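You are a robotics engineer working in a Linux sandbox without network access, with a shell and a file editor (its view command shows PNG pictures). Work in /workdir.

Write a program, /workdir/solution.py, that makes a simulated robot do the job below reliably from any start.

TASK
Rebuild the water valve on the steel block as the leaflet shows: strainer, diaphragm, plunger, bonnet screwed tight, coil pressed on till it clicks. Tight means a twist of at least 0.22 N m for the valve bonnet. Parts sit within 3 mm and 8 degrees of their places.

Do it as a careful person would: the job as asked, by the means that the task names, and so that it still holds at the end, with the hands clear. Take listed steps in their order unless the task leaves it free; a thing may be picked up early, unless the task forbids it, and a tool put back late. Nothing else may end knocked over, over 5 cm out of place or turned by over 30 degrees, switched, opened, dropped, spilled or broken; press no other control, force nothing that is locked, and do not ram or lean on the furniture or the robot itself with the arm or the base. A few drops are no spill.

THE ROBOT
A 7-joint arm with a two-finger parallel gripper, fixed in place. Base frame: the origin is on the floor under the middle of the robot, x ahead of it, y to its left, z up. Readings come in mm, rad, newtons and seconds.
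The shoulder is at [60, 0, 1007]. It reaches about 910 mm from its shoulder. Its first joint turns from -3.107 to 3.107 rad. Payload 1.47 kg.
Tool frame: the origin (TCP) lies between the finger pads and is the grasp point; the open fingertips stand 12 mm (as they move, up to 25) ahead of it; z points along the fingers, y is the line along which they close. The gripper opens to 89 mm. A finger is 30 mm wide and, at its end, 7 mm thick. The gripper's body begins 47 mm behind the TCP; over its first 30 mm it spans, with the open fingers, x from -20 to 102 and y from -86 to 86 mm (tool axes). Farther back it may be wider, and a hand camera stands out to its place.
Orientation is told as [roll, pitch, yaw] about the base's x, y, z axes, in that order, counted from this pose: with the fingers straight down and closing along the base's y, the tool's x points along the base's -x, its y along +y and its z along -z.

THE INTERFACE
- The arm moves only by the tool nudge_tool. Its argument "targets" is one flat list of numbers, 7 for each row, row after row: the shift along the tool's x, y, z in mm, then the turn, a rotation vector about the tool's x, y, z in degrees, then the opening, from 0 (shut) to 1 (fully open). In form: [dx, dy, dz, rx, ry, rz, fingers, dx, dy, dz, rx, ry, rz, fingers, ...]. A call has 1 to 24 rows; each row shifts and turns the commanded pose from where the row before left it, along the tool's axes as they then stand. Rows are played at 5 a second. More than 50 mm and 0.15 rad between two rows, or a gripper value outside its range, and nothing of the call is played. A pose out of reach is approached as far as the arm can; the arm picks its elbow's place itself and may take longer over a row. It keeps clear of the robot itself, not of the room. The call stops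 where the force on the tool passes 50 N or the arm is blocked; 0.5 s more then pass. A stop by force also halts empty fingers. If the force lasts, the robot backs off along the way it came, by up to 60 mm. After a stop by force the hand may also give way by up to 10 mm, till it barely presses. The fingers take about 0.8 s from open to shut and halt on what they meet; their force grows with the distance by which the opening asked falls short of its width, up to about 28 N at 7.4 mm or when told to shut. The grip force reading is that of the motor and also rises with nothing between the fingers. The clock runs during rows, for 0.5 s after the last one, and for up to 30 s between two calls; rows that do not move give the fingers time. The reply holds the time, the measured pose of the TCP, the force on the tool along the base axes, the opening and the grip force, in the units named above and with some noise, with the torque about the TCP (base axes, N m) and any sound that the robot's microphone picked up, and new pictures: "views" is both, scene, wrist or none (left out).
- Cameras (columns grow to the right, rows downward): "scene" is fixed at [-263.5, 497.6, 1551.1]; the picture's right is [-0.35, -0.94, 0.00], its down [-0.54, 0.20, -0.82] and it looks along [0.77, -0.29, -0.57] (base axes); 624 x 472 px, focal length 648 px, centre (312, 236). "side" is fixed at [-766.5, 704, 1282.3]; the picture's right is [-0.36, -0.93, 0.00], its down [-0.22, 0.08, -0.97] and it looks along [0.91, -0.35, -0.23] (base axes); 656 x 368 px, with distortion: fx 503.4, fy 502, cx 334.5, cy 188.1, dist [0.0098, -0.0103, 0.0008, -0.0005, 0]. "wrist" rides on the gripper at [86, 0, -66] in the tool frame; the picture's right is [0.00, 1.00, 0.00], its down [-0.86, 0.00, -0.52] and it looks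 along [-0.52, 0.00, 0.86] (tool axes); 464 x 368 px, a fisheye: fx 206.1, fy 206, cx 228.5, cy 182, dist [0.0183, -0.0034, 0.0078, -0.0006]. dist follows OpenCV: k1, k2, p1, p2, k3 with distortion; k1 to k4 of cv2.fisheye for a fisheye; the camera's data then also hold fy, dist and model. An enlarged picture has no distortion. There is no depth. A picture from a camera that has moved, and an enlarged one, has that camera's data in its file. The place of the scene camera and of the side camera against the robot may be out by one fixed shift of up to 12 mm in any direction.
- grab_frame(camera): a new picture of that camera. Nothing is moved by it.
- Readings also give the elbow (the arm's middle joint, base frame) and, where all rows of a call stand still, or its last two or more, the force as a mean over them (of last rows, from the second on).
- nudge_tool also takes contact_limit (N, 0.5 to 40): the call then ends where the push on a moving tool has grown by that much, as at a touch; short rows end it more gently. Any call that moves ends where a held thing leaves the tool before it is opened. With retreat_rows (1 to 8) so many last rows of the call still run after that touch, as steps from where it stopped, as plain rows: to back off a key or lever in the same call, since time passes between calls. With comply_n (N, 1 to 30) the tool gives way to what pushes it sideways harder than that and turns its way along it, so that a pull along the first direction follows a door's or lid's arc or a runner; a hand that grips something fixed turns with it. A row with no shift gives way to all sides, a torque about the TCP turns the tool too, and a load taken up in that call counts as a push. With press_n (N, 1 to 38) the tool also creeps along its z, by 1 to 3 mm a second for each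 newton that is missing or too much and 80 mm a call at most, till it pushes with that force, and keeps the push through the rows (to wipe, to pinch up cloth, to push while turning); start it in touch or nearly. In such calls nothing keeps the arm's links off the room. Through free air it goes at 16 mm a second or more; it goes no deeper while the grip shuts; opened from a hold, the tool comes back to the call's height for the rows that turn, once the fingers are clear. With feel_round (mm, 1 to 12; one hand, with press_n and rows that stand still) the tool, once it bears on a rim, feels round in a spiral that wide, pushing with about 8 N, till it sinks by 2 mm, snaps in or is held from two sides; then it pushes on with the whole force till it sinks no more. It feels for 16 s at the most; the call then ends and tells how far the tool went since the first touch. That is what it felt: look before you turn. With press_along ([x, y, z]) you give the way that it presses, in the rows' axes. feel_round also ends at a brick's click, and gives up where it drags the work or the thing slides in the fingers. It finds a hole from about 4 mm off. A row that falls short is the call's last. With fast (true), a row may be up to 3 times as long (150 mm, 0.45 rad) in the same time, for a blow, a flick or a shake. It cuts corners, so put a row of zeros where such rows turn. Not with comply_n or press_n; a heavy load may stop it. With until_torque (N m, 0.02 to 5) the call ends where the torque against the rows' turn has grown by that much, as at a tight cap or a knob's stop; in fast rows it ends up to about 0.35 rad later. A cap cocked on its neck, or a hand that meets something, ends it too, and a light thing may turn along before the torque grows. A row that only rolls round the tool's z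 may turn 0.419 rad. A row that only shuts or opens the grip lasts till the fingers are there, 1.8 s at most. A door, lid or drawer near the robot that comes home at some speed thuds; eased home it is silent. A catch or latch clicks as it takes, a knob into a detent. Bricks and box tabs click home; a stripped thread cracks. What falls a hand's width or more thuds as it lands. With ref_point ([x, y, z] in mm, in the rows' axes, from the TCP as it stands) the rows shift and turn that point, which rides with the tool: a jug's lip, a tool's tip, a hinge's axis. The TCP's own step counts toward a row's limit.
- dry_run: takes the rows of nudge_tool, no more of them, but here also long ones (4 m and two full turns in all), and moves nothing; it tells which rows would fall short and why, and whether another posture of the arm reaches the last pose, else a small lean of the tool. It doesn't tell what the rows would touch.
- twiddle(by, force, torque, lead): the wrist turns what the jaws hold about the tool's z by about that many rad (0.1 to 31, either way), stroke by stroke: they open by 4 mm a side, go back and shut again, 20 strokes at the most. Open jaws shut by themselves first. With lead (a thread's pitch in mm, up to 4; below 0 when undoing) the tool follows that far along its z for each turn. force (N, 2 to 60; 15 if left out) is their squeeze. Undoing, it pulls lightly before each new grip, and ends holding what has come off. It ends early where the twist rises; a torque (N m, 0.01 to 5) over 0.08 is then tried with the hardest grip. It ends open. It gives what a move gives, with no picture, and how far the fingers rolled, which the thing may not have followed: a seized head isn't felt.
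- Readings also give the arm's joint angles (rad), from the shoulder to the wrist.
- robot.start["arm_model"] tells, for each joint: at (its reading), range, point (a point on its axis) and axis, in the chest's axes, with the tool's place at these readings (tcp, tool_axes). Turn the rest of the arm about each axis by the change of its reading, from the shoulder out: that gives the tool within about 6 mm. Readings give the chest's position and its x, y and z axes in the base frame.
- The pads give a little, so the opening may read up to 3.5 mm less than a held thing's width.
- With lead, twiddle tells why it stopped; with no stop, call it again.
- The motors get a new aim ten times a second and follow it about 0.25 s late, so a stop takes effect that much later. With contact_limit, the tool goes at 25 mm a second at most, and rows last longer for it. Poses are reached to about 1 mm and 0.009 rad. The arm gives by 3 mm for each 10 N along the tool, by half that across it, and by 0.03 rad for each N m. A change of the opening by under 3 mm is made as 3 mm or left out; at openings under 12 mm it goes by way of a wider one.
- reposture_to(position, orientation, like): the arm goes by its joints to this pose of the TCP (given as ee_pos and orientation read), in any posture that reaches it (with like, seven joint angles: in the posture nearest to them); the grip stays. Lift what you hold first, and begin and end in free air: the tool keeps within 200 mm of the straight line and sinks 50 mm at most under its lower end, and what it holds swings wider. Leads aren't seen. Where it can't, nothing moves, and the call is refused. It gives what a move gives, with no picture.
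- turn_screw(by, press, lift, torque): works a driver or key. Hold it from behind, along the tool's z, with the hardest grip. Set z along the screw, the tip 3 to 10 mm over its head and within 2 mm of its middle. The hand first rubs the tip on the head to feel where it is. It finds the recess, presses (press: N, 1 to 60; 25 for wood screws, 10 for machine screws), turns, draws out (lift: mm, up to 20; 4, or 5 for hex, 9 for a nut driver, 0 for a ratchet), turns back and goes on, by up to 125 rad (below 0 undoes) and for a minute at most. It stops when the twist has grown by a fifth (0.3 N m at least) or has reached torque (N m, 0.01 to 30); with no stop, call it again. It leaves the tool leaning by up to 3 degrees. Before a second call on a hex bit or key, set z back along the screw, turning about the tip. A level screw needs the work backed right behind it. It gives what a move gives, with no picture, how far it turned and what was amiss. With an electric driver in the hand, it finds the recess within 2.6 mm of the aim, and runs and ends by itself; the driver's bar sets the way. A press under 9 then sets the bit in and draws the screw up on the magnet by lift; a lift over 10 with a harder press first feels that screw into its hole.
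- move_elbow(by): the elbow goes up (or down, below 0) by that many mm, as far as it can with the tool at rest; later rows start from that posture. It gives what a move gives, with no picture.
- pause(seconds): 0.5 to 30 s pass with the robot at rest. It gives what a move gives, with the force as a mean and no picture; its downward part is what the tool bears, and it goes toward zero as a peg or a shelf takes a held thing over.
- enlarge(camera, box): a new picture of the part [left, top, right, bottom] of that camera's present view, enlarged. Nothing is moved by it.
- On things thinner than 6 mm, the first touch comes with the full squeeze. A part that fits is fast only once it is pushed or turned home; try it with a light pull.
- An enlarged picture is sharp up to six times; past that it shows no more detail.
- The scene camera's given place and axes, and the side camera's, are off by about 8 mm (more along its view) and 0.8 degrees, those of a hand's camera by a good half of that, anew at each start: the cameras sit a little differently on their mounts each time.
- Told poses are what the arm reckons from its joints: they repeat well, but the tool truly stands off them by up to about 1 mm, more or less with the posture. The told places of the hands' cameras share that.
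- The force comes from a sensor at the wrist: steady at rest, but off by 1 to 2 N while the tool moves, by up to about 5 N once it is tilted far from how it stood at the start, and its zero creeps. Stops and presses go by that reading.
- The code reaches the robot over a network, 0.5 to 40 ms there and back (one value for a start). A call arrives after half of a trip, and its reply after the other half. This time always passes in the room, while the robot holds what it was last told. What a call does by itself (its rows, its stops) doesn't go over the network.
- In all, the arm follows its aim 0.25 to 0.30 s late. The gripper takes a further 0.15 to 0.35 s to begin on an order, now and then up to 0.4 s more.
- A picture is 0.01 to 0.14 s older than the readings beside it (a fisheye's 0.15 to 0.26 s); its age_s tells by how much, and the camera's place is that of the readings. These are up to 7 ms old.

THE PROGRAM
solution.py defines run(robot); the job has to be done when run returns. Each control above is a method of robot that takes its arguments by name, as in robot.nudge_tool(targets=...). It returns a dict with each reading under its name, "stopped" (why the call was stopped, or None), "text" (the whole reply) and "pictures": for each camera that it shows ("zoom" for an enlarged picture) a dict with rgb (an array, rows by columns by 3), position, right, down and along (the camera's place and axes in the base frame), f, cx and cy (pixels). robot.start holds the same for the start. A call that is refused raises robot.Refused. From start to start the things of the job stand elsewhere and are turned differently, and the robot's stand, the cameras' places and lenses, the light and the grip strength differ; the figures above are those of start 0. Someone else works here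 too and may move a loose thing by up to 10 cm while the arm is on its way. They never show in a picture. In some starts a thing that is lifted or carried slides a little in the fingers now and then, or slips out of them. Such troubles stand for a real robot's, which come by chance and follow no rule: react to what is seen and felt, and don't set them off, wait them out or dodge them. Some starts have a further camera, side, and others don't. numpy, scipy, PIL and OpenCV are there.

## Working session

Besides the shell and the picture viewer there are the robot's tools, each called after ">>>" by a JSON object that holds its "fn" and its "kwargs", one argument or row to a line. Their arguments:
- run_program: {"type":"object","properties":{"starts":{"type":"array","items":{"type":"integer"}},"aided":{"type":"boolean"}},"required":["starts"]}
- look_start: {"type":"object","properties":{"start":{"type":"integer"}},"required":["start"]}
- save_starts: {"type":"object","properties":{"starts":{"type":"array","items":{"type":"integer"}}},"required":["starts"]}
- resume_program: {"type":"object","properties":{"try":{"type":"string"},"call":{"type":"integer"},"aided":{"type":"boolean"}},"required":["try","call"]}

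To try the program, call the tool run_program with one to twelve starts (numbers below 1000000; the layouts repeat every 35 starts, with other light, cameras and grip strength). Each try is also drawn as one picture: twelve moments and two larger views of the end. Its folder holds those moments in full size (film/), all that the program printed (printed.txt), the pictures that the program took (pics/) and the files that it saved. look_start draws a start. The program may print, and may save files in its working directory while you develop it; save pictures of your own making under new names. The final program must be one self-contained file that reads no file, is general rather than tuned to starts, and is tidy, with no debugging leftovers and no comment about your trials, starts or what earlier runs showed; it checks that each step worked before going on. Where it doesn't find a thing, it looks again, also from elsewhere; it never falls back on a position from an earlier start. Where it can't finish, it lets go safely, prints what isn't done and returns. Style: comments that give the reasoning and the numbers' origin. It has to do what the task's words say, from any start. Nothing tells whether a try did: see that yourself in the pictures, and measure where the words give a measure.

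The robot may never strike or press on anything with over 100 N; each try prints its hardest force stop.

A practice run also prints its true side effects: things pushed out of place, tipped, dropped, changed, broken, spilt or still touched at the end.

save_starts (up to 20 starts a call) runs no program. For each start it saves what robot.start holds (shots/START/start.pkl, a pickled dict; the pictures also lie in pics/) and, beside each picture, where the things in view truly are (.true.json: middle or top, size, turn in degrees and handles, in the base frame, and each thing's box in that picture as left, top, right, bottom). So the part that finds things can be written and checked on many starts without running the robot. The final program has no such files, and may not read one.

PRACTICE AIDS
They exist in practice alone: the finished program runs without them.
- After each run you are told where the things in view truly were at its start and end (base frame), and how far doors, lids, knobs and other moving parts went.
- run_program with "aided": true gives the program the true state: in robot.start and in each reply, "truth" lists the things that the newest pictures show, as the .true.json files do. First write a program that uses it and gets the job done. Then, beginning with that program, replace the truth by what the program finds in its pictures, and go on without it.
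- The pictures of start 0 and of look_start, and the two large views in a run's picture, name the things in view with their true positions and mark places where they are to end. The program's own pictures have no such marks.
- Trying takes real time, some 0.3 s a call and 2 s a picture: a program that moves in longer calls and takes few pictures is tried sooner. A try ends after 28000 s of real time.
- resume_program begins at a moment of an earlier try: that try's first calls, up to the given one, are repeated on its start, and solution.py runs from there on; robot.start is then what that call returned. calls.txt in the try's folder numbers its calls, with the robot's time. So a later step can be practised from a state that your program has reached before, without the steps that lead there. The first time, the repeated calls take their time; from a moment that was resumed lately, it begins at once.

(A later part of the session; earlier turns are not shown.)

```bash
        It is tight once it is down and twice in a row has borne the twist without turning.
        """
        arm, width, grips = self.arm, bonnet.grip[0], self.arc(bonnet)
        height, ribs, bore_it, firm = bonnet.pose[2, 3] - self.table, 0.0, False, 0

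        def pose_at(grip, z, angle=0.0):
            return self.body.pose @ shift(CHAMBER_X, 0, z - PITCH * angle / (2 * np.pi)) @ turn(z=-angle) @ grip

        arm.set_opening(width + 14)
        if not self.travel(self.standing_off(bonnet, pose_at(grips[0], height))):
            raise Upset("there is no clear way to the bonnet")
        self.read_bonnet(bonnet)
        if arm.feel(arm.corrected(pose_at(grips[0], height)), force=5, step=3):
            raise Upset("the fingers met something beside the bonnet")
        for stroke in range(40):
            before = ribs
            height, ribs = self.read_bonnet(bonnet)
            stood = abs(wrap(ribs - before, 2 * np.pi / RIBS)) < 1.5 * DEG
            firm = firm + 1 if bore_it and stood and height < TIGHT_AT + 1 else 0
            if firm == 2:
                return arm.move(between(arm.aim, self.standing_off(bonnet, arm.aim), 8))
            # Briskly down to 0.7 mm short of home, as the height is good to half that; then slowly.
            room, free = 0.13 * (len(grips) - 1), (height - TIGHT_AT - 0.7) / PITCH * 2 * np.pi
            brisk = free > 0.4
            first = 0 if brisk else stroke % 2 * np.pi / RIBS  # half a rib on, for a different hold
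            angles = np.arange(first, min(room, free), 0.13) if brisk else np.arange(first, min(room, 2.5), 0.04)
            arm.move(between(arm.aim, arm.corrected(pose_at(grips[0], height, first))))
            self.shut_on(bonnet, width)
            # Till the thread has taken, it is pressed on lightly: 1 mm of the arm's give is 2 to 3 N.
            press = 1.0 if height > bonnet.seat[2, 3] - 1 else 0.0
            poses = [arm.corrected(pose_at(grips[0], height - press, angle)) for angle in angles[1:]]
            stopped = arm.play(poses, until_torque=2 * TWIST if brisk else TWIST)
            turned = min(range(len(poses)), key=lambda i: norm(rotvec(inv(poses[i]) @ arm.tool)))
            bore_it = not brisk and bool(stopped) and angles[turned + 1] - first < 14 * DEG
            arm.set_opening(width + 14)
            bonnet.pose = shift(z=-PITCH * angles[turned + 1] / (2 * np.pi)) @ bonnet.pose
            back = np.linspace(angles[turned + 1], 0, int(angles[turned + 1] / 0.13) + 2)
            arm.move([pose_at(grips[0], bonnet.pose[2, 3] - self.table + PITCH * a / (2 * np.pi), a) for a in back])
        raise Upset("the bonnet does not come tight")

    def press_home(self, coil):
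        """Presses on the coil's top, a fingertip each side of the bonnet's tube, till its clip takes.

        The grip alone would slide at 16 N, and the clip needs about 20.
        """
        arm, opening = self.arm, 18.5
        arm.set_opening(opening)
        top = self.body.pose @ coil.seat @ shift(z=coil.height)
        # Leaning, the fingertips bear with their lower edge, so that edge goes over the middle.
        poses = [top @ turn(z=spin) @ pose_of((0, 0, 0), FINGERS_DOWN) @ turn(y=lean)
                 @ shift(PAD_HALF * np.sign(lean), 0, -fingertip(opening)) for lean in LEANS for spin in circle(12)]
        poses.sort(key=lambda pose: 10 * tilt_of(pose @ turn(y=np.pi)) + norm(rotvec(inv(arm.aim) @ pose)))
        pose = next((p for p in poses if self.reachable(p) is not None and self.travel(shift(z=14) @ p)), None)
        if pose is None:
            raise Upset("there is no clear way to the top of the coil")
        before = self.body.pose
        self.track_body(arm.zoom(before[:3, 3] + 30 * UP, 80))
        pose = arm.corrected(self.body.pose @ inv(before) @ pose)
        touched = arm.feel(shift(z=8) @ pose, shift(z=-6) @ pose, force=4)
        if not touched or arm.tool[2, 3] > pose[2, 3] + 2.5:
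            raise Upset("the fingers did not land on the coil")
        for force in 26, 36:
            if "snap" not in arm.heard and "click" not in arm.heard:
                arm.feel(shift(z=-23) @ arm.aim, force=force, step=1)
        arm.move(between(arm.aim, shift(z=25) @ pose, 8))
        if "snap" not in arm.heard and "click" not in arm.heard:
            raise Upset("the coil has not clicked")

    def check_result(self):
        """A last look at the two parts that still show."""
        strainer, coil = self.parts[0], self.parts[-1]
        for part, seat in (strainer, strainer.seat), (coil, shift(CHAMBER_X, 0, CLICKED_AT)):
            if not self.seated(part, seat):
                raise Upset(f"the {part.name} does not sit right")

    def recover(self):
        """Ends with the hand empty and clear, and with the valve's place known."""
        arm, part = self.arm, self.held
        if part:
            try:
                self.lift()
                self.see_in_hand()
            except Upset:
                self.lost_at = arm.tool[:3, 3]
                self.held, part.squeeze, part.pose = None, 1.0, None
            else:
                self.put_down()
        arm.set_opening(arm.width + 12)
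        arm.move(between(arm.aim, self.drawn_in(arm.aim @ shift(z=-45)), 8))

    def rebuild(self):
        strainer, diaphragm, plunger, bonnet, coil = self.parts
        self.to_do = [("find the valve and the parts", self.get_bearings)]
        self.to_do += [(f"fit the {part.name}", partial(self.install, part)) for part in self.parts[:4]]
        self.to_do += [("screw the bonnet tight", partial(self.screw_down, bonnet)),
                       ("fit the coil", partial(self.install, coil)),
                       ("press the coil home", partial(self.press_home, coil)),
                       ("check the result", self.check_result)]
        while self.to_do:
            for attempt in range(ATTEMPTS):
                try:
                    if attempt:
                        self.recover()
                    self.to_do[0][1]()
                    break
                except Upset as trouble:
                    print(f"{self.to_do[0][0]}: {trouble}")
            else:
                raise GiveUp(f"{ATTEMPTS} attempts at this step failed")
            self.to_do.pop(0)


def run(robot):
    job = Job(robot)
    try:
        job.rebuild()
        print("The valve is rebuilt.")
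    except (GiveUp, robot.Refused) as reason:
        print(f"Stopped: {reason}. Not done: {', '.join(name for name, _ in job.to_do)}.")
E
cat > dev/tail2.py <<'E'
def _tp(part,pose):
    t=_T.get(part.name)
    if pose is None: return 'None '+_tr(part.name)
    if not t: return _ps(pose)
    c=carry(pose,np.array([0,3. if part.name=='coil' else 0,dict(strainer=13.3,diaphragm=10,plunger=14,bonnet=28,coil=14)[part.name]]))
    return f'err {c-t["centre"]} y{heading(pose[:3,0])/DEG:.1f}/{t["yaw"]} t{tilt_of(pose)/DEG:.1f}/{t["tilt"]}'
_wrapm(Finder,'measure',lambda s,r,p,g:f'{r[1]:.2f} '+_tp(p,r[0]))
_wrapm(Finder,'hunt',lambda s,r,p,*a:_tp(p,r))
_wrapm(Finder,'survey')
_wrapm(Finder,'track_body',lambda s,r,*a:f'{_LOG[-1]["fits"][-1]["share"]:.2f} '+_ps(s.body.pose))
_wrapm(Finder,'see_in_hand',lambda s,r:f'{[round(float(f["share"]),2) for f in _LOG[-1]["fits"]]} w{s.arm.width} in_hand {s.in_hand[:3,3]} sl{np.arctan2(s.in_hand[0,2],-s.in_hand[2,2])/DEG:.1f} seat {(inv(s.body.pose@s.held.seat)@s.held.pose)[:3,3]} '+_tp(s.held,s.held.pose))
_wrapm(Finder,'seated',lambda s,r,p,seat:f'{r} {[round(float(f["share"]),2) for f in _LOG[-1]["fits"]]} '+('' if p.pose is None else _ps(inv(s.body.pose@seat)@p.pose))+' '+_tp(p,p.pose))
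_wrapm(Hands,'take',lambda s,r,*a:f'w{s.arm.width} tilt {norm(split(s.arm.tool)[1])/DEG:.0f} q7 {s.arm.angles[6]:.2f}')
_wrapm(Hands,'pick'); _wrapm(Hands,'stand_up'); _wrapm(Hands,'put_down',lambda s,r,*a:f'tilt {norm(split(s.arm.tool)[1])/DEG:.0f}')
_wrapm(Job,'insert',lambda s,r,*a:f'tilt {norm(split(s.arm.tool)[1])/DEG:.0f} q7 {s.arm.angles[6]:.2f}')
_wrapm(Job,'arc',lambda s,r,*a:len(r)); _wrapm(Job,'read_bonnet',lambda s,r,b:f'z {r[0]:.2f} ribs {r[1]/DEG:.1f} sh {max(f["share"] for f in _LOG[-1]["fits"]):.2f} '+_tr('bonnet')+f' body y{_T.get("body",{}).get("yaw")}')
_wrapm(Job,'press_home'); _wrapm(Job,'recover')
_init=Job.__init__
def _i(self,robot):
    global _J
    _J=self; _init(self,robot)
Job.__init__=_i
_run=run
def run(robot):
    robot=_Spy(robot)
    try: _run(robot)
    except Exception: _tb.print_exc(file=__import__('sys').stdout)
    finally:
        for l in _LOG: l['table']=_J.table; l['board']=_J.board.pose; l['body']=_J.body.pose; l['leaflet']=_J.leaflet and (_J.leaflet.pose,_J.leaflet.solids[0].low,_J.leaflet.solids[0].high)
        _pk.dump(_LOG,open('log.pkl','wb')); print('real',_tm.time()-_t0,'robot',robot.t)
E
cat > build.sh <<'E'
#!/bin/bash
cd /workdir; python3 - "$@" <<'P'
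import glob,sys
fs=sorted(glob.glob('src/[1-9]_*.py'))
if 'dbg' in sys.argv: fs+=['dev/tail.py','dev/tail2.py']
open('solution.py','w').write('\n\n\n'.join(open(f).read().strip('\n') for f in fs)+'\n')
P
python3 -c "import solution" 
E
chmod +x build.sh; ./build.sh dbg; python3 -m pyflakes solution.py 2>&1 | head; df -h . | tail -1
```

```text
python3.13: No module named pyflakes
/dev/vda        252G  1.8G   80G   3% /
```

>>> {"fn": "run_program", "kwargs": {
  "starts": [0,19],
  "aided": true
}}

```text
start 0: the program ran to its end; ended at 795 s after 334 calls; force stops 0; side effects: none; picture: runs/018_start0/film.png
truly, at the start (base frame, mm): water valve body middle [711.0, 86.0, 778.0], turned 113.0 degrees; inlet strainer middle [557.0, 164.0, 771.0], turned 180.0 degrees; valve diaphragm middle [495.0, 164.0, 768.0], turned 180.0 degrees; valve plunger middle [495.0, 83.0, 772.0], turned 87.0 degrees; valve bonnet middle [540.0, 102.0, 786.0], turned 180.0 degrees; solenoid coil middle [441.0, 113.0, 772.0], turned -58.0 degrees; valve parts board middle [495.0, 130.0, 757.0], turned 180.0 degrees
truly, at the end (base frame, mm): water valve body middle [711.0, 86.0, 778.0], turned 113.0 degrees; inlet strainer middle [728.0, 47.0, 805.0], turned 113.0 degrees; valve diaphragm middle [703.0, 105.0, 804.0], turned -174.0 degrees; valve plunger middle [704.0, 105.0, 821.0], turned 80.0 degrees; valve bonnet middle [703.0, 104.0, 829.0], turned 170.0 degrees; solenoid coil middle [441.0, 113.0, 772.0], turned -58.0 degrees; valve parts board middle [495.0, 130.0, 757.0], turned -180.0 degrees; water valve leaflet middle [664.0, -127.0, 883.0], turned 180.0 degrees
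truly, parts that move: spray bottle trigger turns from 0 (shut) to 20 (open) degrees: -0 at the start, -0 to -0 on the way, -0 at the end; pizza box left lid wing turns from 90 (shut) to 0 (open) degrees: 0 at the start, 0 to 0 on the way, 0 at the end; pizza box lid turns from 90 (shut) to 0 (open) degrees: 0 at the start, 0 to 0 on the way, 0 at the end
   -49.05] y67.7/170.0 t94.0/0
  [638s pic 178 cpu 0.1] measure bonnet 0.19 err [-290.98   28.65  -51.89] y178.0/170.0 t110.9/0
  [638s pic 178 cpu 21.4] hunt bonnet None TRUE [703.0, 104.0, 829.0] y170.0 t0
  [664s pic 180 cpu 0.1] measure bonnet 0.27 err [-260.06  -42.27  -45.36] y-145.0/170.0 t86.6/0
  [664s pic 181 cpu 0.2] measure bonnet 0.31 err [-291.11  -13.79  -53.19] y-166.7/170.0 t115.4/0
  [664s pic 182 cpu 0.1] measure bonnet 0.30 err [-289.74   62.14  -53.14] y177.2/170.0 t115.4/0
  [664s pic 182 cpu 21.4] hunt bonnet None TRUE [703.0, 104.0, 829.0] y170.0 t0
  [687s pic 184 cpu 0.2] measure bonnet 0.22 err [-263.88  -48.48  -46.88] y-149.0/170.0 t89.7/0
  [687s pic 185 cpu 0.1] measure bonnet 0.16 err [-229.52  -47.75  -46.59] y-11.7/170.0 t89.2/0
  [687s pic 186 cpu 0.2] measure bonnet 0.19 err [-264.73   77.2   -51.68] y85.5/170.0 t112.0/0
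  [687s pic 187 cpu 0.2] measure bonnet 0.29 err [-246.15   79.72  -53.4 ] y83.7/170.0 t113.6/0
  [687s pic 188 cpu 0.2] measure bonnet 0.26 err [-158.34   84.15  -52.73] y90.2/170.0 t113.6/0
  [687s pic 188 cpu 21.9] hunt bonnet None TRUE [703.0, 104.0, 829.0] y170.0 t0
  [712s pic 190 cpu 0.2] measure bonnet 0.36 err [ 40.86  28.61 -42.7 ] y-63.0/170.0 t91.2/0
  [712s pic 191 cpu 0.2] measure bonnet 0.21 err [-162.69  -48.62  -53.56] y-143.0/170.0 t86.9/0
  [712s pic 192 cpu 0.2] measure bonnet 0.30 err [-45.59  11.2  -47.29] y-145.4/170.0 t111.8/0
  [712s pic 192 cpu 21.3] hunt bonnet None TRUE [703.0, 104.0, 829.0] y170.0 t0
  [735s pic 193 cpu 20.8] hunt bonnet None TRUE [703.0, 104.0, 829.0] y170.0 t0
  [760s pic 195 cpu 0.2] measure bonnet 0.30 err [ 52.2  -22.95 -46.53] y22.2/170.0 t109.9/0
  [760s pic 195 cpu 14.2] hunt bonnet None TRUE [703.0, 104.0, 829.0] y170.0 t0
  [777s pic 197 cpu 0.2] measure bonnet 0.41 err [ 72.81 317.22 -55.24] y31.5/170.0 t90.1/0
  [777s pic 198 cpu 0.1] measure bonnet 0.20 err [ 64.38 329.55 -55.47] y-67.2/170.0 t90.7/0
  [777s pic 199 cpu 0.2] measure bonnet 0.47 err [ 99.65 318.7  -55.18] y38.0/170.0 t90.1/0
  [777s pic 200 cpu 0.1] measure bonnet 0.21 err [-134.85  106.12  -60.61] y-84.6/170.0 t112.5/0
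  [777s pic 200 cpu 18.0] hunt bonnet err [ 99.65 318.7  -55.18] y38.0/170.0 t90.1/0
  [777s pic 200 cpu 140.2] survey bonnet 
fit the bonnet: there is no room to take the toppled bonnet
Stopped: 7 attempts at this step failed. Not done: fit the bonnet, screw the bonnet tight, fit the coil, press the coil home, check the result.
real 1236.0392982959747 robot 777.0

start 19: the program ran to its end; ended at 421 s after 275 calls; force stops 0; side effects: none; picture: runs/018_start19/film.png
truly, at the start (base frame, mm): water valve body middle [680.0, 122.0, 778.0], turned 155.0 degrees; inlet strainer middle [505.0, 192.0, 771.0], turned -177.0 degrees; valve diaphragm middle [444.0, 188.0, 768.0], turned -177.0 degrees; valve plunger middle [400.0, 194.0, 772.0], turned 117.0 degrees; valve bonnet middle [492.0, 129.0, 786.0], turned -177.0 degrees; solenoid coil middle [407.0, 123.0, 772.0], turned -177.0 degrees; valve parts board middle [445.0, 154.0, 757.0], turned -177.0 degrees
truly, at the end (base frame, mm): water valve body middle [678.0, 121.0, 778.0], turned 156.0 degrees; inlet strainer middle [716.0, 104.0, 805.0], turned 155.0 degrees; valve diaphragm middle [660.0, 129.0, 804.0], turned -179.0 degrees; valve plunger middle [660.0, 130.0, 821.0], turned 91.0 degrees; valve bonnet middle [660.0, 129.0, 821.0], turned 78.0 degrees; solenoid coil middle [659.0, 126.0, 830.0], turned 156.0 degrees; valve parts board middle [445.0, 154.0, 757.0], turned -177.0 degrees; water valve leaflet middle [657.0, -123.0, 883.0], turned 173.0 degrees
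truly, parts that move: spray bottle trigger turns from 0 (shut) to 20 (open) degrees: -0 at the start, -0 to -0 on the way, -0 at the end
 [352s pic 88 cpu 0.1] read_bonnet bonnet z 43.89 ribs 3.2 sh 0.72 TRUE [660.0, 129.0, 822.0] y78.0 t0 body y156.0
  [357s pic 89 cpu 0.1] survey coil 
  [368s pic 90 cpu 0.3] measure coil 0.81 err [ 0.15 -0.18 -0.33] y-177.2/-177.0 t0.4/0
  [374s pic 90 cpu 0.5] take coil w31.9 tilt 0 q7 1.87
  [374s pic 90 cpu 0.7] pick coil 
  [374s pic 91 cpu 0.2] see_in_hand [0.78, 0.78] w31.9 in_hand [-0.09  0.05 33.73] sl0.8 seat [227.14 108.65 -41.99] err [ 0.22 -0.44 -0.46] y-177.2/-177.0 t0.7/0
  [380s pic 92 cpu 0.1] see_in_hand [0.77, 0.77] w31.9 in_hand [ 0.22 -0.36 34.06] sl0.9 seat [-0.43  0.8  37.48] err [-0.4   0.35  0.05] y154.7/155.0 t0.1/1
  [380s pic 93 cpu 0.0] track_body 0.94 [678.05 120.45 749.77] y155.2 t0.0
      [385] nudge_tool stopped: stopped in row 21: the force on the tool changed by as much as was ask F=[0.1, -0.1, 0.7] T=[0.0, 0.04, 0.01]
  [385s pic 94 cpu 0.1] see_in_hand [0.73, 0.74] w31.9 in_hand [ 0.04 -0.45 33.66] sl0.9 seat [-0.08 -0.4  -0.12] err [-0.16  0.45 -0.56] y155.1/156.0 t0.2/1
  [385s pic 95 cpu 0.0] track_body 0.94 [677.91 120.3  749.77] y155.2 t0.0
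  [388s pic 95 cpu 0.7] insert coil tilt 1 q7 2.19
  [390s pic 96 cpu 0.0] track_body 0.85 [677.41 120.57 749.77] y155.1 t0.0
  [395s pic 98 cpu 0.0] track_body 0.90 [677.77 120.98 749.77] y155.1 t0.0
  [395s pic 99 cpu 0.8] seated coil True [0.64, 0.64, 0.63] [-0.44 -0.3   1.46] y0.8 t1.7 err [-0.4   0.46  0.94] y155.9/156.0 t1.7/0
  [399s pic 100 cpu 0.0] track_body 0.90 [677.7  121.07 749.77] y155.2 t0.0
      [402] nudge_tool stopped: stopped in row 11: the force on the tool changed by as much as was ask F=[0.0, 0.0, 1.1] T=[-0.02, 0.05, 0.01]
      [406] nudge_tool stopped: stopped in row 19: the force on the tool changed by as much as was ask F=[-1.1, -0.6, 3.1] T=[-0.02, 0.07, 0.01]
      [406] HEARD snap
  [408s pic 100 cpu 0.1] press_home coil 
  [409s pic 101 cpu 0.0] track_body 0.89 [677.79 121.24 749.77] y155.2 t0.0
  [413s pic 103 cpu 0.0] track_body 0.81 [677.71 121.14 749.77] y155.3 t0.0
  [413s pic 104 cpu 0.6] seated strainer True [0.77, 0.77, 0.5] [ 0.53 -0.11 -0.26] y-0.5 t0.3 err [-0.54 -0.18 -0.19] y154.7/155.0 t0.3/0
  [416s pic 105 cpu 0.0] track_body 0.82 [677.35 120.8  749.77] y155.1 t0.0
  [421s pic 107 cpu 0.0] track_body 0.89 [677.59 120.72 749.77] y155.2 t0.0
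  [421s pic 108 cpu 0.8] seated coil True [0.63, 0.65, 0.61] [-0.23 -0.1   1.02] y0.1 t1.5 err [-0.89  0.24  1.23] y155.3/156.0 t1.5/0
The valve is rebuilt.
real 600.5142488479614 robot 421.1
```

```bash
cd /workdir; head -95 runs/018_start0/printed.txt | cut -c1-230
```

```text
  [1s pic 0 cpu 0.1] locate_board [497.82 129.15 751.2 ] y179.7 t0.0TRUE [495.0, 130.0, 757.0] y180.0 t0
  [14s pic 4 cpu 0.0] map_obstacles [656.08 -31.12 748.39] y178.4 t59.7 w420 clutter 0 TRUE [664.0, -127.0, 883.0] y180.0 t0
  [23s pic 5 cpu 7.2] find_body [712.72  86.16 760.84] y113.2 t0.0TRUE [711.0, 86.0, 778.0] y113.0 t0
  [40s pic 11 cpu 1.0] calibrate [711.38  85.6  751.24] y113.6 t0.0 mend [-1.99 -4.31  6.26] [ 0.03  0.55 -0.19]
  [40s pic 11 cpu 0.0] map_obstacles [657.61 -34.6  751.24] y179.2 t59.6 w420 clutter 0 TRUE [664.0, -127.0, 883.0] y180.0 t0
  [43s pic 13 cpu 0.2] measure coil 0.72 err [-0.58 -0.42  1.19] y-57.6/-58.0 t0.5/0
  [43s pic 13 cpu 0.5] hunt coil err [-0.58 -0.42  1.19] y-57.6/-58.0 t0.5/0
  [43s pic 14 cpu 0.1] measure diaphragm 0.96 err [-0.58  0.23  1.23] y4.1/180.0 t0.1/0
  [43s pic 14 cpu 0.4] hunt diaphragm err [-0.58  0.23  1.23] y4.1/180.0 t0.1/0
  [43s pic 15 cpu 0.2] measure strainer 0.80 err [-0.69  0.47  1.58] y0.2/180.0 t0.5/0
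  [43s pic 15 cpu 0.4] hunt strainer err [-0.69  0.47  1.58] y0.2/180.0 t0.5/0
  [43s pic 16 cpu 0.1] measure bonnet 0.67 err [-0.5   0.58  1.21] y-0.9/180.0 t0.2/0
  [43s pic 16 cpu 0.7] hunt bonnet err [-0.5   0.58  1.21] y-0.9/180.0 t0.2/0
  [43s pic 17 cpu 0.1] measure plunger 0.53 err [-59.03  80.84   1.34] y-0.1/87.0 t0.1/0
  [43s pic 18 cpu 0.1] measure plunger 0.32 err [-43.83  41.3    1.23] y-0.0/87.0 t0.7/0
  [43s pic 19 cpu 0.1] measure plunger 0.81 err [-0.38  0.51  1.23] y0.0/87.0 t0.5/0
  [43s pic 19 cpu 0.7] hunt plunger err [-0.38  0.51  1.23] y0.0/87.0 t0.5/0
  [43s pic 19 cpu 2.7] survey strainer 
  [50s pic 20 cpu 0.2] measure strainer 0.81 err [-0.59  0.15  1.58] y-0.6/-180.0 t0.4/0
  [56s pic 20 cpu 0.3] take strainer w4.1 tilt 0 q7 -2.44
  [56s pic 20 cpu 0.4] pick strainer 
  [56s pic 21 cpu 0.1] see_in_hand [0.7, 0.73] w4.1 in_hand [ 5.02  0.48 41.08] sl0.0 seat [176.38 110.92 -16.  ] err [-1.    0.5   0.54] y-0.2/180.0 t0.5/0
  [60s pic 22 cpu 0.1] see_in_hand [0.62, 0.69] w4.1 in_hand [ 2.94  0.01 43.4 ] sl-1.8 seat [-1.8  -0.08 18.76] err [ 1.2  -0.86 -1.71] y-66.0/114.0 t1.8/1
  [60s pic 23 cpu 0.0] track_body 0.92 [712.17  85.82 751.24] y113.6 t0.0
      [63] nudge_tool stopped: stopped in row 9: the force on the tool changed by as much as was aske F=[-0.1, -0.6, 0.7] T=[0.05, 0.04, 0.0]
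  [63s pic 24 cpu 0.1] see_in_hand [0.63, 0.65] w4.1 in_hand [ 2.96  0.26 43.31] sl-2.0 seat [-0.04 -0.27 10.09] err [ 1.2  -0.69 -1.37] y-66.2/113.0 t0.4/2
  [63s pic 25 cpu 0.0] track_body 0.89 [711.47  85.93 751.24] y113.5 t0.0
  [64s pic 26 cpu 0.1] see_in_hand [0.63, 0.64] w4.1 in_hand [ 3.14  0.11 43.44] sl-1.9 seat [ 0.09 -0.24 20.45] err [ 1.44 -1.44 -1.01] y-66.0/113.0 t0.2/2
  [64s pic 27 cpu 0.0] track_body 0.90 [711.51  85.82 751.24] y113.6 t0.0
      [67] nudge_tool stopped: stopped in row 9: the force on the tool changed by as much as was aske F=[0.1, -0.3, 1.2] T=[-0.01, 0.03, 0.01]
  [67s pic 28 cpu 0.1] see_in_hand [0.57, 0.58] w4.1 in_hand [ 2.8  -0.01 43.37] sl-2.0 seat [ 0.03 -0.82 10.53] err [ 0.99 -1.41 -0.93] y-66.5/113.0 t0.4/2
  [67s pic 29 cpu 0.0] track_body 0.90 [711.33  85.52 751.24] y113.6 t0.0
  [68s pic 30 cpu 0.1] see_in_hand [0.66, 0.65] w4.1 in_hand [ 2.91 -0.03 43.46] sl-1.9 seat [ 0.32 -0.55 20.74] err [ 1.52 -1.5  -0.72] y-66.5/113.0 t0.2/2
  [68s pic 31 cpu 0.0] track_body 0.90 [711.39  85.62 751.24] y113.6 t0.0
      [71] nudge_tool stopped: stopped in row 9: the force on the tool changed by as much as was aske F=[1.2, -1.8, -0.1] T=[-0.08, -0.04, 0.0]
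  [71s pic 32 cpu 0.1] see_in_hand [0.59, 0.62] w4.1 in_hand [ 3.05  0.1  43.41] sl-2.2 seat [-0.27 -0.13  9.67] err [ 1.45 -1.06 -0.79] y-66.6/113.0 t0.2/3
  [71s pic 33 cpu 0.0] track_body 0.89 [711.46  85.79 751.24] y113.6 t0.0
  [73s pic 34 cpu 0.1] see_in_hand [0.62, 0.6] w4.1 in_hand [ 3.   -0.2  43.44] sl-2.2 seat [ 0.78 -0.14 21.84] err [ 1.18 -1.94 -1.62] y-66.4/113.0 t0.4/2
  [73s pic 35 cpu 0.0] track_body 0.91 [711.48  85.84 751.24] y113.6 t0.0
  [76s pic 36 cpu 0.1] see_in_hand [0.54, 0.62] w4.1 in_hand [-10.81   0.23  47.22] sl18.1 seat [-15.07  -0.16  -5.08] err [  4.57 -10.17  -5.37] y-66.7/113.0 t20.4/3
  [76s pic 37 cpu 0.0] track_body 0.91 [711.47  85.66 751.24] y113.6 t0.0
      move: gap [ 1.45  0.23 -0.42] [-0.07 -0.07 -0.54] q [-0.24  0.85  0.5   1.22 -0.45  1.15 -1.68] dq [ 0. -0. -0.  0. -0. -0. -0.]
  [79s pic 37 cpu 1.7] insert strainer tilt 3 q7 -1.68
  [81s pic 38 cpu 0.0] track_body 0.82 [711.18  85.62 751.24] y113.6 t0.0
  [84s pic 40 cpu 0.0] track_body 0.81 [711.14  85.21 751.24] y113.6 t0.0
  [84s pic 41 cpu 0.6] seated strainer True [0.76, 0.78, 0.68] [ 0.54 -0.14  0.24] y-0.1 t0.2 err [-0.14  0.33  1.78] y113.5/113.0 t0.2/0
  [87s pic 43 cpu 0.1] measure plunger 0.80 err [0.48 0.22 1.18] y0.2/87.0 t0.2/0
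  [87s pic 44 cpu 0.1] measure bonnet 0.15 err [22.06 -3.68  1.2 ] y-0.9/179.0 t0.6/0
  [87s pic 45 cpu 0.1] measure bonnet 0.67 err [0.29 0.58 1.18] y-0.1/179.0 t0.1/0
  [87s pic 45 cpu 0.7] hunt bonnet err [0.29 0.58 1.18] y-0.1/179.0 t0.1/0
  [87s pic 45 cpu 1.0] survey diaphragm 
      move: gap [-2.01 -0.85  0.27] [-0.    0.11  0.29] q [ 0.1   0.23  0.27  2.24 -0.1   0.68  1.78] dq [ 0.03  0.   -0.02 -0.01  0.   -0.    0.01]
  [94s pic 46 cpu 0.1] measure diaphragm 0.78 err [ 0.   -0.21  1.14] y4.1/180.0 t0.2/0
  [100s pic 46 cpu 0.2] take diaphragm w13.3 tilt 0 q7 1.76
  [100s pic 46 cpu 0.8] pick diaphragm 
  [100s pic 47 cpu 0.1] see_in_hand [0.72, 0.62] w13.3 in_hand [ 3.78  0.92 37.92] sl-0.4 seat [138.48 167.9  -17.37] err [-0.24 -0.88  0.87] y103.9/179.0 t0.3/0
      move: gap [ 0.92  0.42 -1.22] [ 0.34 -0.02  0.08] q [-0.    0.75  0.24  1.32 -0.17  1.09  1.41] dq [-0.02 -0.    0.03  0.01 -0.02 -0.01  0.01]
  [104s pic 48 cpu 0.1] see_in_hand [0.71, 0.7] w13.3 in_hand [ 3.87  0.69 37.92] sl-0.5 seat [-1.   -0.03 18.21] err [ 0.49 -0.39  1.45] y113.6/-172.0 t0.4/0
  [104s pic 49 cpu 0.0] track_body 0.85 [710.94  85.9  751.24] y113.5 t0.0
      [106] nudge_tool stopped: stopped in row 10: the force on the tool changed by as much as was ask F=[0.0, 0.1, -0.1] T=[-0.02, 0.0, 0.0]
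  [106s pic 50 cpu 0.2] see_in_hand [0.48, 0.67] w12.8 in_hand [ 1.74  0.75 37.43] sl13.6 seat [1.71 0.29 5.71] err [-0.03 -0.59  1.64] y113.6/-174.0 t14.4/14
  [106s pic 51 cpu 0.0] track_body 0.88 [711.22  85.65 751.24] y113.5 t0.0
  [108s pic 52 cpu 0.1] see_in_hand [0.8, 0.6] w12.8 in_hand [ 2.42  0.42 37.08] sl12.9 seat [ 2.16 -0.26 21.46] err [ 0.48 -1.05  1.44] y113.7/-174.0 t13.3/14
  [108s pic 53 cpu 0.0] track_body 0.89 [711.27  85.56 751.24] y113.6 t0.0
  [110s pic 54 cpu 0.1] see_in_hand [0.8, 0.8] w12.8 in_hand [ 2.83  0.46 37.2 ] sl12.7 seat [ 0.21 -0.57 17.89] err [-0.34 -0.61  2.13] y113.5/-174.0 t0.5/0
  [110s pic 55 cpu 0.0] track_body 0.87 [711.15  85.94 751.24] y113.6 t0.0
      [113] nudge_tool stopped: stopped in row 11: the force on the tool changed by as much as was ask F=[0.1, -0.1, 0.4] T=[0.0, 0.02, 0.0]
  [113s pic 56 cpu 0.2] see_in_hand [0.58, 0.48] w12.8 in_hand [ 2.29  0.73 37.06] sl13.0 seat [0.04 0.23 0.87] err [-0.06 -0.8   1.11] y113.4/-174.0 t0.2/0
  [113s pic 57 cpu 0.0] track_body 0.84 [710.87  85.64 751.24] y113.6 t0.0
  [116s pic 57 cpu 1.3] insert diaphragm tilt 13 q7 1.59
  [117s pic 58 cpu 0.0] track_body 0.85 [711.55  85.5  751.24] y113.6 t0.0
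  [121s pic 60 cpu 0.0] track_body 0.84 [711.22  85.82 751.24] y113.6 t0.0
  [121s pic 61 cpu 0.3] seated diaphragm False [0.61, 0.62, 0.41] [ 0.28 -0.22 -1.99] y-1.3 t0.5 err [ 0.31 -0.42 -0.75] y112.2/-175.0 t0.5/0
fit the diaphragm: the diaphragm does not sit right
  [125s pic 61 cpu 0.0] recover 
  [127s pic 62 cpu 0.0] track_body 0.73 [711.72  85.63 751.24] y113.6 t0.0
  [132s pic 64 cpu 0.0] track_body 0.85 [710.78  85.06 751.24] y113.7 t0.0
  [132s pic 65 cpu 0.3] seated diaphragm True [0.78, 0.59, 0.35] [ 0.85 -0.91 -1.5 ] y4.2 t0.6 err [ 0.18 -0.55 -0.26] y117.9/-175.0 t0.6/0
  [134s pic 66 cpu 0.1] survey plunger 
  [145s pic 67 cpu 0.1] measure plunger 0.83 err [0.69 0.47 1.11] y0.2/87.0 t0.5/0
  [151s pic 67 cpu 0.3] take plunger w9.9 tilt 0 q7 -0.87
  [151s pic 67 cpu 1.0] pick plunger 
  [151s pic 68 cpu 0.1] see_in_hand [0.69, 0.61] w9.9 in_hand [ 3.35 -0.11 37.98] sl0.4 seat [ 64.06 198.21 -30.83] err [ 0.44 -0.36  1.41] y0.3/87.0 t0.8/0
  [154s pic 69 cpu 0.1] see_in_hand [0.7, 0.64] w9.9 in_hand [ 3.25  0.28 38.2 ] sl0.6 seat [-0.66  0.56 14.49] err [ 0.49 -0.4   0.73] y-6.4/80.0 t0.2/1
  [154s pic 70 cpu 0.0] track_body 0.86 [711.5   85.75 751.24] y113.7 t0.0
      [158] nudge_tool stopped: stopped in row 10: the force on the tool changed by as much as was ask F=[-0.1, 0.1, 1.9] T=[-0.02, 0.02, -0.01]
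  [158s pic 71 cpu 0.1] see_in_hand [0.66, 0.53] w9.9 in_hand [ 3.06  0.02 38.18] sl0.8 seat [-0.06 -0.68 -1.79] err [ 0.12 -0.64  1.45] y-6.3/80.0 t0.3/1
  [158s pic 72 cpu 0.0] track_body 0.87 [711.69  85.62 751.24] y113.6 t0.0
  [161s pic 72 cpu 0.6] insert plunger tilt 1 q7 -0.80
  [162s pic 73 cpu 0.0] track_body 0.81 [711.48  86.24 751.24] y113.6 t0.0
  [166s pic 75 cpu 0.0] track_body 0.80 [711.44  85.68 751.24] y113.7 t0.0
  [166s pic 76 cpu 0.3] seated plunger True [0.77, 0.67, 0.49] [ 0.68 -0.71 -0.5 ] y0.0 t0.9 err [-0.08  0.09  0.74] y113.7/80.0 t0.9/0
  [169s pic 77 cpu 0.1] survey bonnet 
  [173s pic 78 cpu 0.1] measure bonnet 0.71 err [-0.13  0.11  1.08] y2.8/179.0 t0.1/0
  [182s pic 78 cpu 0.2] take bonnet w46.1 tilt 0 q7 1.16
```

```bash
cd /workdir; grep -v "track_body\|measure" runs/018_start19/printed.txt | head -75 | cut -c1-200
```

```text
  [1s pic 0 cpu 0.1] locate_board [443.   159.27 769.77] y2.7 t0.0TRUE [445.0, 154.0, 757.0] y-177.0 t0
  [14s pic 4 cpu 0.0] map_obstacles [662.45 -16.63 748.67] y172.5 t60.7 w420 clutter 0 TRUE [657.0, -123.0, 883.0] y173.0 t0
  [24s pic 5 cpu 7.7] find_body [680.29 121.49 761.7 ] y155.2 t0.0TRUE [680.0, 122.0, 778.0] y155.0 t0
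  [41s pic 11 cpu 1.0] calibrate [679.98 122.12 749.77] y154.6 t0.0 mend [-1.88 -1.57 10.73] [ 0.52 -0.01  0.46]
  [41s pic 11 cpu 0.0] map_obstacles [659.55 -30.07 749.77] y171.5 t60.6 w420 clutter 0 TRUE [657.0, -123.0, 883.0] y173.0 t0
  [44s pic 13 cpu 0.5] hunt coil err [-0.28 -0.19 -0.41] y-177.7/-177.0 t0.4/0
  [44s pic 14 cpu 0.3] hunt diaphragm err [-0.67 -0.25 -0.24] y-2.8/-177.0 t0.0/0
  [44s pic 15 cpu 0.5] hunt strainer err [ 0.27 -1.14  0.12] y3.2/-177.0 t0.5/0
  [44s pic 16 cpu 0.6] hunt bonnet err [-0.62 -0.86 -0.2 ] y0.1/-177.0 t0.1/0
  [44s pic 17 cpu 0.4] hunt plunger err [ 0.07 -0.1  -0.28] y0.0/117.0 t1.1/0
  [44s pic 17 cpu 2.4] survey strainer 
  [57s pic 18 cpu 0.3] take strainer w4.0 tilt 0 q7 -2.41
  [57s pic 18 cpu 0.4] pick strainer 
  [57s pic 19 cpu 0.1] see_in_hand [0.56, 0.61] w4.0 in_hand [ 4.66 -0.24 40.67] sl-0.2 seat [230.15  13.29 -15.72] err [-0.66 -0.18 -0.66] y2.3/-178.0 t0.5/0
  [61s pic 20 cpu 0.1] see_in_hand [0.62, 0.65] w4.0 in_hand [ 4.61 -0.8  40.49] sl-0.3 seat [-0.1   0.53 20.83] err [-1.15 -0.39 -0.1 ] y-24.8/155.0 t0.2/0
      [65] nudge_tool stopped: stopped in row 13: the force on the tool changed by as much as was ask F=[0.1, 0.2, 0.7] T=[-0.01, 0.01, -0.01]
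  [65s pic 22 cpu 0.1] see_in_hand [0.52, 0.36] w4.0 in_hand [ 4.84 -1.04 40.23] sl-0.3 seat [0.8  0.32 0.5 ] err [-1.32 -0.59 -0.44] y-25.3/154.0 t0.3/0
  [68s pic 23 cpu 0.6] insert strainer tilt 1 q7 -2.29
  [74s pic 27 cpu 0.6] seated strainer True [0.73, 0.73, 0.75] [ 1.12 -0.23  1.47] y-0.6 t1.1 err [-0.36 -0.32  1.53] y154.1/154.0 t1.1/0
      move: gap [-0.59 -0.47  2.11] [-0.    0.63  0.08] q [ 0.08 -0.31  0.29  2.38  0.1   1.06  0.04] dq [ 0.02 -0.   -0.02  0.01 -0.   -0.02  0.01]
  [77s pic 29 cpu 0.3] survey diaphragm 
  [87s pic 30 cpu 0.1] take diaphragm w13.6 tilt 0 q7 0.21
  [87s pic 30 cpu 0.6] pick diaphragm 
  [87s pic 31 cpu 0.1] see_in_hand [0.76, 0.71] w13.6 in_hand [ 3.98 -0.34 38.08] sl-0.5 seat [222.29  41.11 -18.26] err [-0.27  0.57 -0.5 ] y-162.9/-176.0 t0.3/0
  [91s pic 32 cpu 0.2] see_in_hand [0.73, 0.75] w13.6 in_hand [ 4.14 -0.28 38.16] sl-0.5 seat [ 0.2   0.87 16.44] err [-0.28  1.03 -0.8 ] y-165.4/-179.0 t0.4/0
  [94s pic 34 cpu 0.1] see_in_hand [0.74, 0.62] w13.3 in_hand [ 3.51 -0.05 37.31] sl-1.1 seat [ 0.89  0.44 -0.81] err [-0.36  0.06 -1.05] y-165.4/-179.0 t0.3/0
  [97s pic 35 cpu 0.6] insert diaphragm tilt 1 q7 0.06
  [104s pic 39 cpu 0.3] seated diaphragm True [0.72, 0.57, 0.45] [ 0.31  0.02 -0.85] y-1.9 t0.4 err [ 0.44 -0.48 -1.08] y152.8/-179.0 t0.4/0
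  [106s pic 41 cpu 0.2] survey plunger 
      move: gap [ 1.61 -1.06 -0.48] [ 0.11  0.11 -0.17] q [ 0.64  0.   -0.13  2.5  -0.    0.64 -2.63] dq [-0.1  -0.01  0.09  0.   -0.    0.01 -0.  ]
  [124s pic 42 cpu 0.3] take plunger w9.9 tilt 0 q7 -2.63
  [124s pic 42 cpu 0.9] pick plunger 
  [124s pic 43 cpu 0.2] see_in_hand [0.7, 0.61] w9.9 in_hand [ 4.93 -0.38 37.49] sl0.8 seat [263.47  55.09 -30.54] err [-0.08 -0.65 -0.78] y0.1/117.0 t0.8/0
  [128s pic 44 cpu 0.1] see_in_hand [0.64, 0.62] w9.9 in_hand [ 4.58 -0.86 37.4 ] sl0.8 seat [-0.33  0.41 12.92] err [-0.03  0.02 -0.32] y-25.4/92.0 t0.3/1
  [131s pic 46 cpu 0.1] see_in_hand [0.7, 0.65] w9.9 in_hand [ 4.48 -0.88 37.47] sl0.9 seat [-0.66  0.14 -1.56] err [-0.14 -0.22 -0.79] y-25.4/92.0 t0.5/1
  [134s pic 47 cpu 0.7] insert plunger tilt 1 q7 -2.60
  [139s pic 51 cpu 0.3] seated plunger True [0.49, 0.54, 0.45] [ 0.91 -0.2   1.47] y-0.3 t1.6 err [-0.86  0.71  1.23] y154.3/92.0 t1.6/0
  [142s pic 52 cpu 0.1] survey bonnet 
  [155s pic 53 cpu 0.2] take bonnet w45.9 tilt 0 q7 -1.94
  [155s pic 53 cpu 0.7] pick bonnet 
  [155s pic 54 cpu 0.2] see_in_hand [0.74, 0.34] w45.9 in_hand [-0.22 -0.86 32.12] sl0.1 seat [154.36  76.   -25.18] err [-1.22 -0.05 -0.41] y0.9/-177.0 t0.2/0
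  [160s pic 55 cpu 0.2] see_in_hand [0.68, 0.69] w45.9 in_hand [-0.21 -0.63 32.07] sl0.1 seat [-0.89  0.25 41.77] err [-1.3  -0.06 -0.47] y-5.3/177.0 t0.3/0
      [166] nudge_tool stopped: stopped in row 24: the force on the tool changed by as much as was ask F=[0.2, -0.1, 0.4] T=[0.01, -0.02, 0.0]
  [166s pic 57 cpu 0.2] see_in_hand [0.68, 0.68] w45.9 in_hand [-0.19 -0.79 32.11] sl0.2 seat [0.51 0.2  0.53] err [-1.18  0.38  0.29] y-5.3/177.0 t0.1/0
  [170s pic 58 cpu 0.8] insert bonnet tilt 1 q7 -1.95
  [175s pic 62 cpu 0.4] seated bonnet True [0.44, 0.44, 0.42] [ 0.86 -0.27  0.77] y-0.1 t1.2 err [-0.36  0.52  0.53] y154.5/177.0 t1.2/0
  [175s pic 62 cpu 0.3] arc bonnet 41
  [185s pic 64 cpu 0.1] read_bonnet bonnet z 51.02 ribs -2.8 sh 0.71 TRUE [662.0, 130.0, 829.0] y177.0 t0 body y155.0
  [190s pic 66 cpu 0.1] read_bonnet bonnet z 51.71 ribs -4.4 sh 0.74 TRUE [662.0, 130.0, 829.0] y177.0 t0 body y155.0
      move: gap [-0.42  0.03 -2.2 ] [ 0.   -0.29  0.24] q [ 0.59  0.68 -0.48  1.55  0.35  0.99 -2.81] dq [-0.   -0.01  0.    0.   -0.01 -0.    0.01]
  [213s pic 68 cpu 0.1] read_bonnet bonnet z 49.28 ribs -5.5 sh 0.73 TRUE [662.0, 130.0, 827.0] y-113.0 t0 body y155.0
      move: gap [-0.24 -0.58 -1.53] [0.11 0.   0.15] q [ 0.56  0.68 -0.44  1.55  0.33  0.99 -2.79] dq [-0.02 -0.01  0.03 -0.   -0.03  0.    0.02]
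  [236s pic 70 cpu 0.1] read_bonnet bonnet z 47.44 ribs 8.1 sh 0.78 TRUE [662.0, 130.0, 825.0] y-44.0 t0 body y155.0
      move: gap [ 0.17  0.07 -2.27] [0.11 0.17 0.31] q [ 0.56  0.68 -0.45  1.55  0.33  0.99 -2.79] dq [-0.   -0.    0.   -0.01 -0.01  0.01  0.01]
  [260s pic 72 cpu 0.1] read_bonnet bonnet z 45.20 ribs 6.1 sh 0.75 TRUE [662.0, 130.0, 823.0] y26.0 t0 body y155.0
  [277s pic 74 cpu 0.1] read_bonnet bonnet z 44.34 ribs 5.2 sh 0.72 TRUE [661.0, 130.0, 822.0] y-138.0 t0 body y155.0
  [302s pic 76 cpu 0.1] read_bonnet bonnet z 43.70 ribs -1.6 sh 0.79 TRUE [661.0, 130.0, 822.0] y90.0 t0 body y155.0
      [310] nudge_tool stopped: stopped in row 16: the torque grew by the amount asked; the commanded  F=[1.9, 1.2, 0.0] T=[0.1, -0.06, -0.06]
  [313s pic 78 cpu 0.1] read_bonnet bonnet z 43.90 ribs 2.8 sh 0.73 TRUE [661.0, 130.0, 822.0] y77.0 t0 body y155.0
      [319] nudge_tool stopped: stopped in row 6: the torque grew by the amount asked; the commanded p F=[1.3, 2.4, 0.1] T=[-0.13, 0.19, -0.05]
      move: gap [ 0.12 -0.47 -0.53] [ 0.   0.  -0.7] q [ 0.52  0.67 -0.4   1.56  0.3   0.97 -2.8 ] dq [-0.01 -0.    0.01 -0.   -0.01  0.   -0.01]
  [322s pic 80 cpu 0.1] read_bonnet bonnet z 43.94 ribs 4.3 sh 0.70 TRUE [661.0, 129.0, 822.0] y78.0 t0 body y155.0
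      [326] nudge_tool stopped: stopped in row 3: the torque grew by the amount asked; the commanded p F=[-0.8, 1.1, 2.0] T=[-0.19, 0.13, -0.01]
  [329s pic 82 cpu 0.1] read_bonnet bonnet z 43.91 ribs 2.6 sh 0.73 TRUE [661.0, 129.0, 822.0] y78.0 t0 body y155.0
      [334] nudge_tool stopped: stopped in row 6: the torque grew by the amount asked; the commanded p F=[1.6, 2.2, 0.2] T=[-0.04, 0.13, -0.03]
  [337s pic 84 cpu 0.1] read_bonnet bonnet z 43.92 ribs 4.3 sh 0.71 TRUE [660.0, 129.0, 822.0] y79.0 t0 body y156.0
      [341] nudge_tool stopped: stopped in row 3: the torque grew by the amount asked; the commanded p F=[-3.3, 0.3, 4.9] T=[0.21, -0.07, -0.22]
  [344s pic 86 cpu 0.1] read_bonnet bonnet z 43.90 ribs 3.3 sh 0.72 TRUE [660.0, 129.0, 822.0] y78.0 t0 body y155.0
      [350] nudge_tool stopped: stopped in row 6: the torque grew by the amount asked; the commanded p F=[-0.4, 1.6, 0.0] T=[0.12, -0.11, -0.13]
  [352s pic 88 cpu 0.1] read_bonnet bonnet z 43.89 ribs 3.2 sh 0.72 TRUE [660.0, 129.0, 822.0] y78.0 t0 body y156.0
  [357s pic 89 cpu 0.1] survey coil 
  [374s pic 90 cpu 0.5] take coil w31.9 tilt 0 q7 1.87
  [374s pic 90 cpu 0.7] pick coil 
  [374s pic 91 cpu 0.2] see_in_hand [0.78, 0.78] w31.9 in_hand [-0.09  0.05 33.73] sl0.8 seat [227.14 108.65 -41.99] err [ 0.22 -0.44 -0.46] y-177.2/-177.0 t0.7/0
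  [380s pic 92 cpu 0.1] see_in_hand [0.77, 0.77] w31.9 in_hand [ 0.22 -0.36 34.06] sl0.9 seat [-0.43  0.8  37.48] err [-0.4   0.35  0.05] y154.7/155.0 t0.1/1
```

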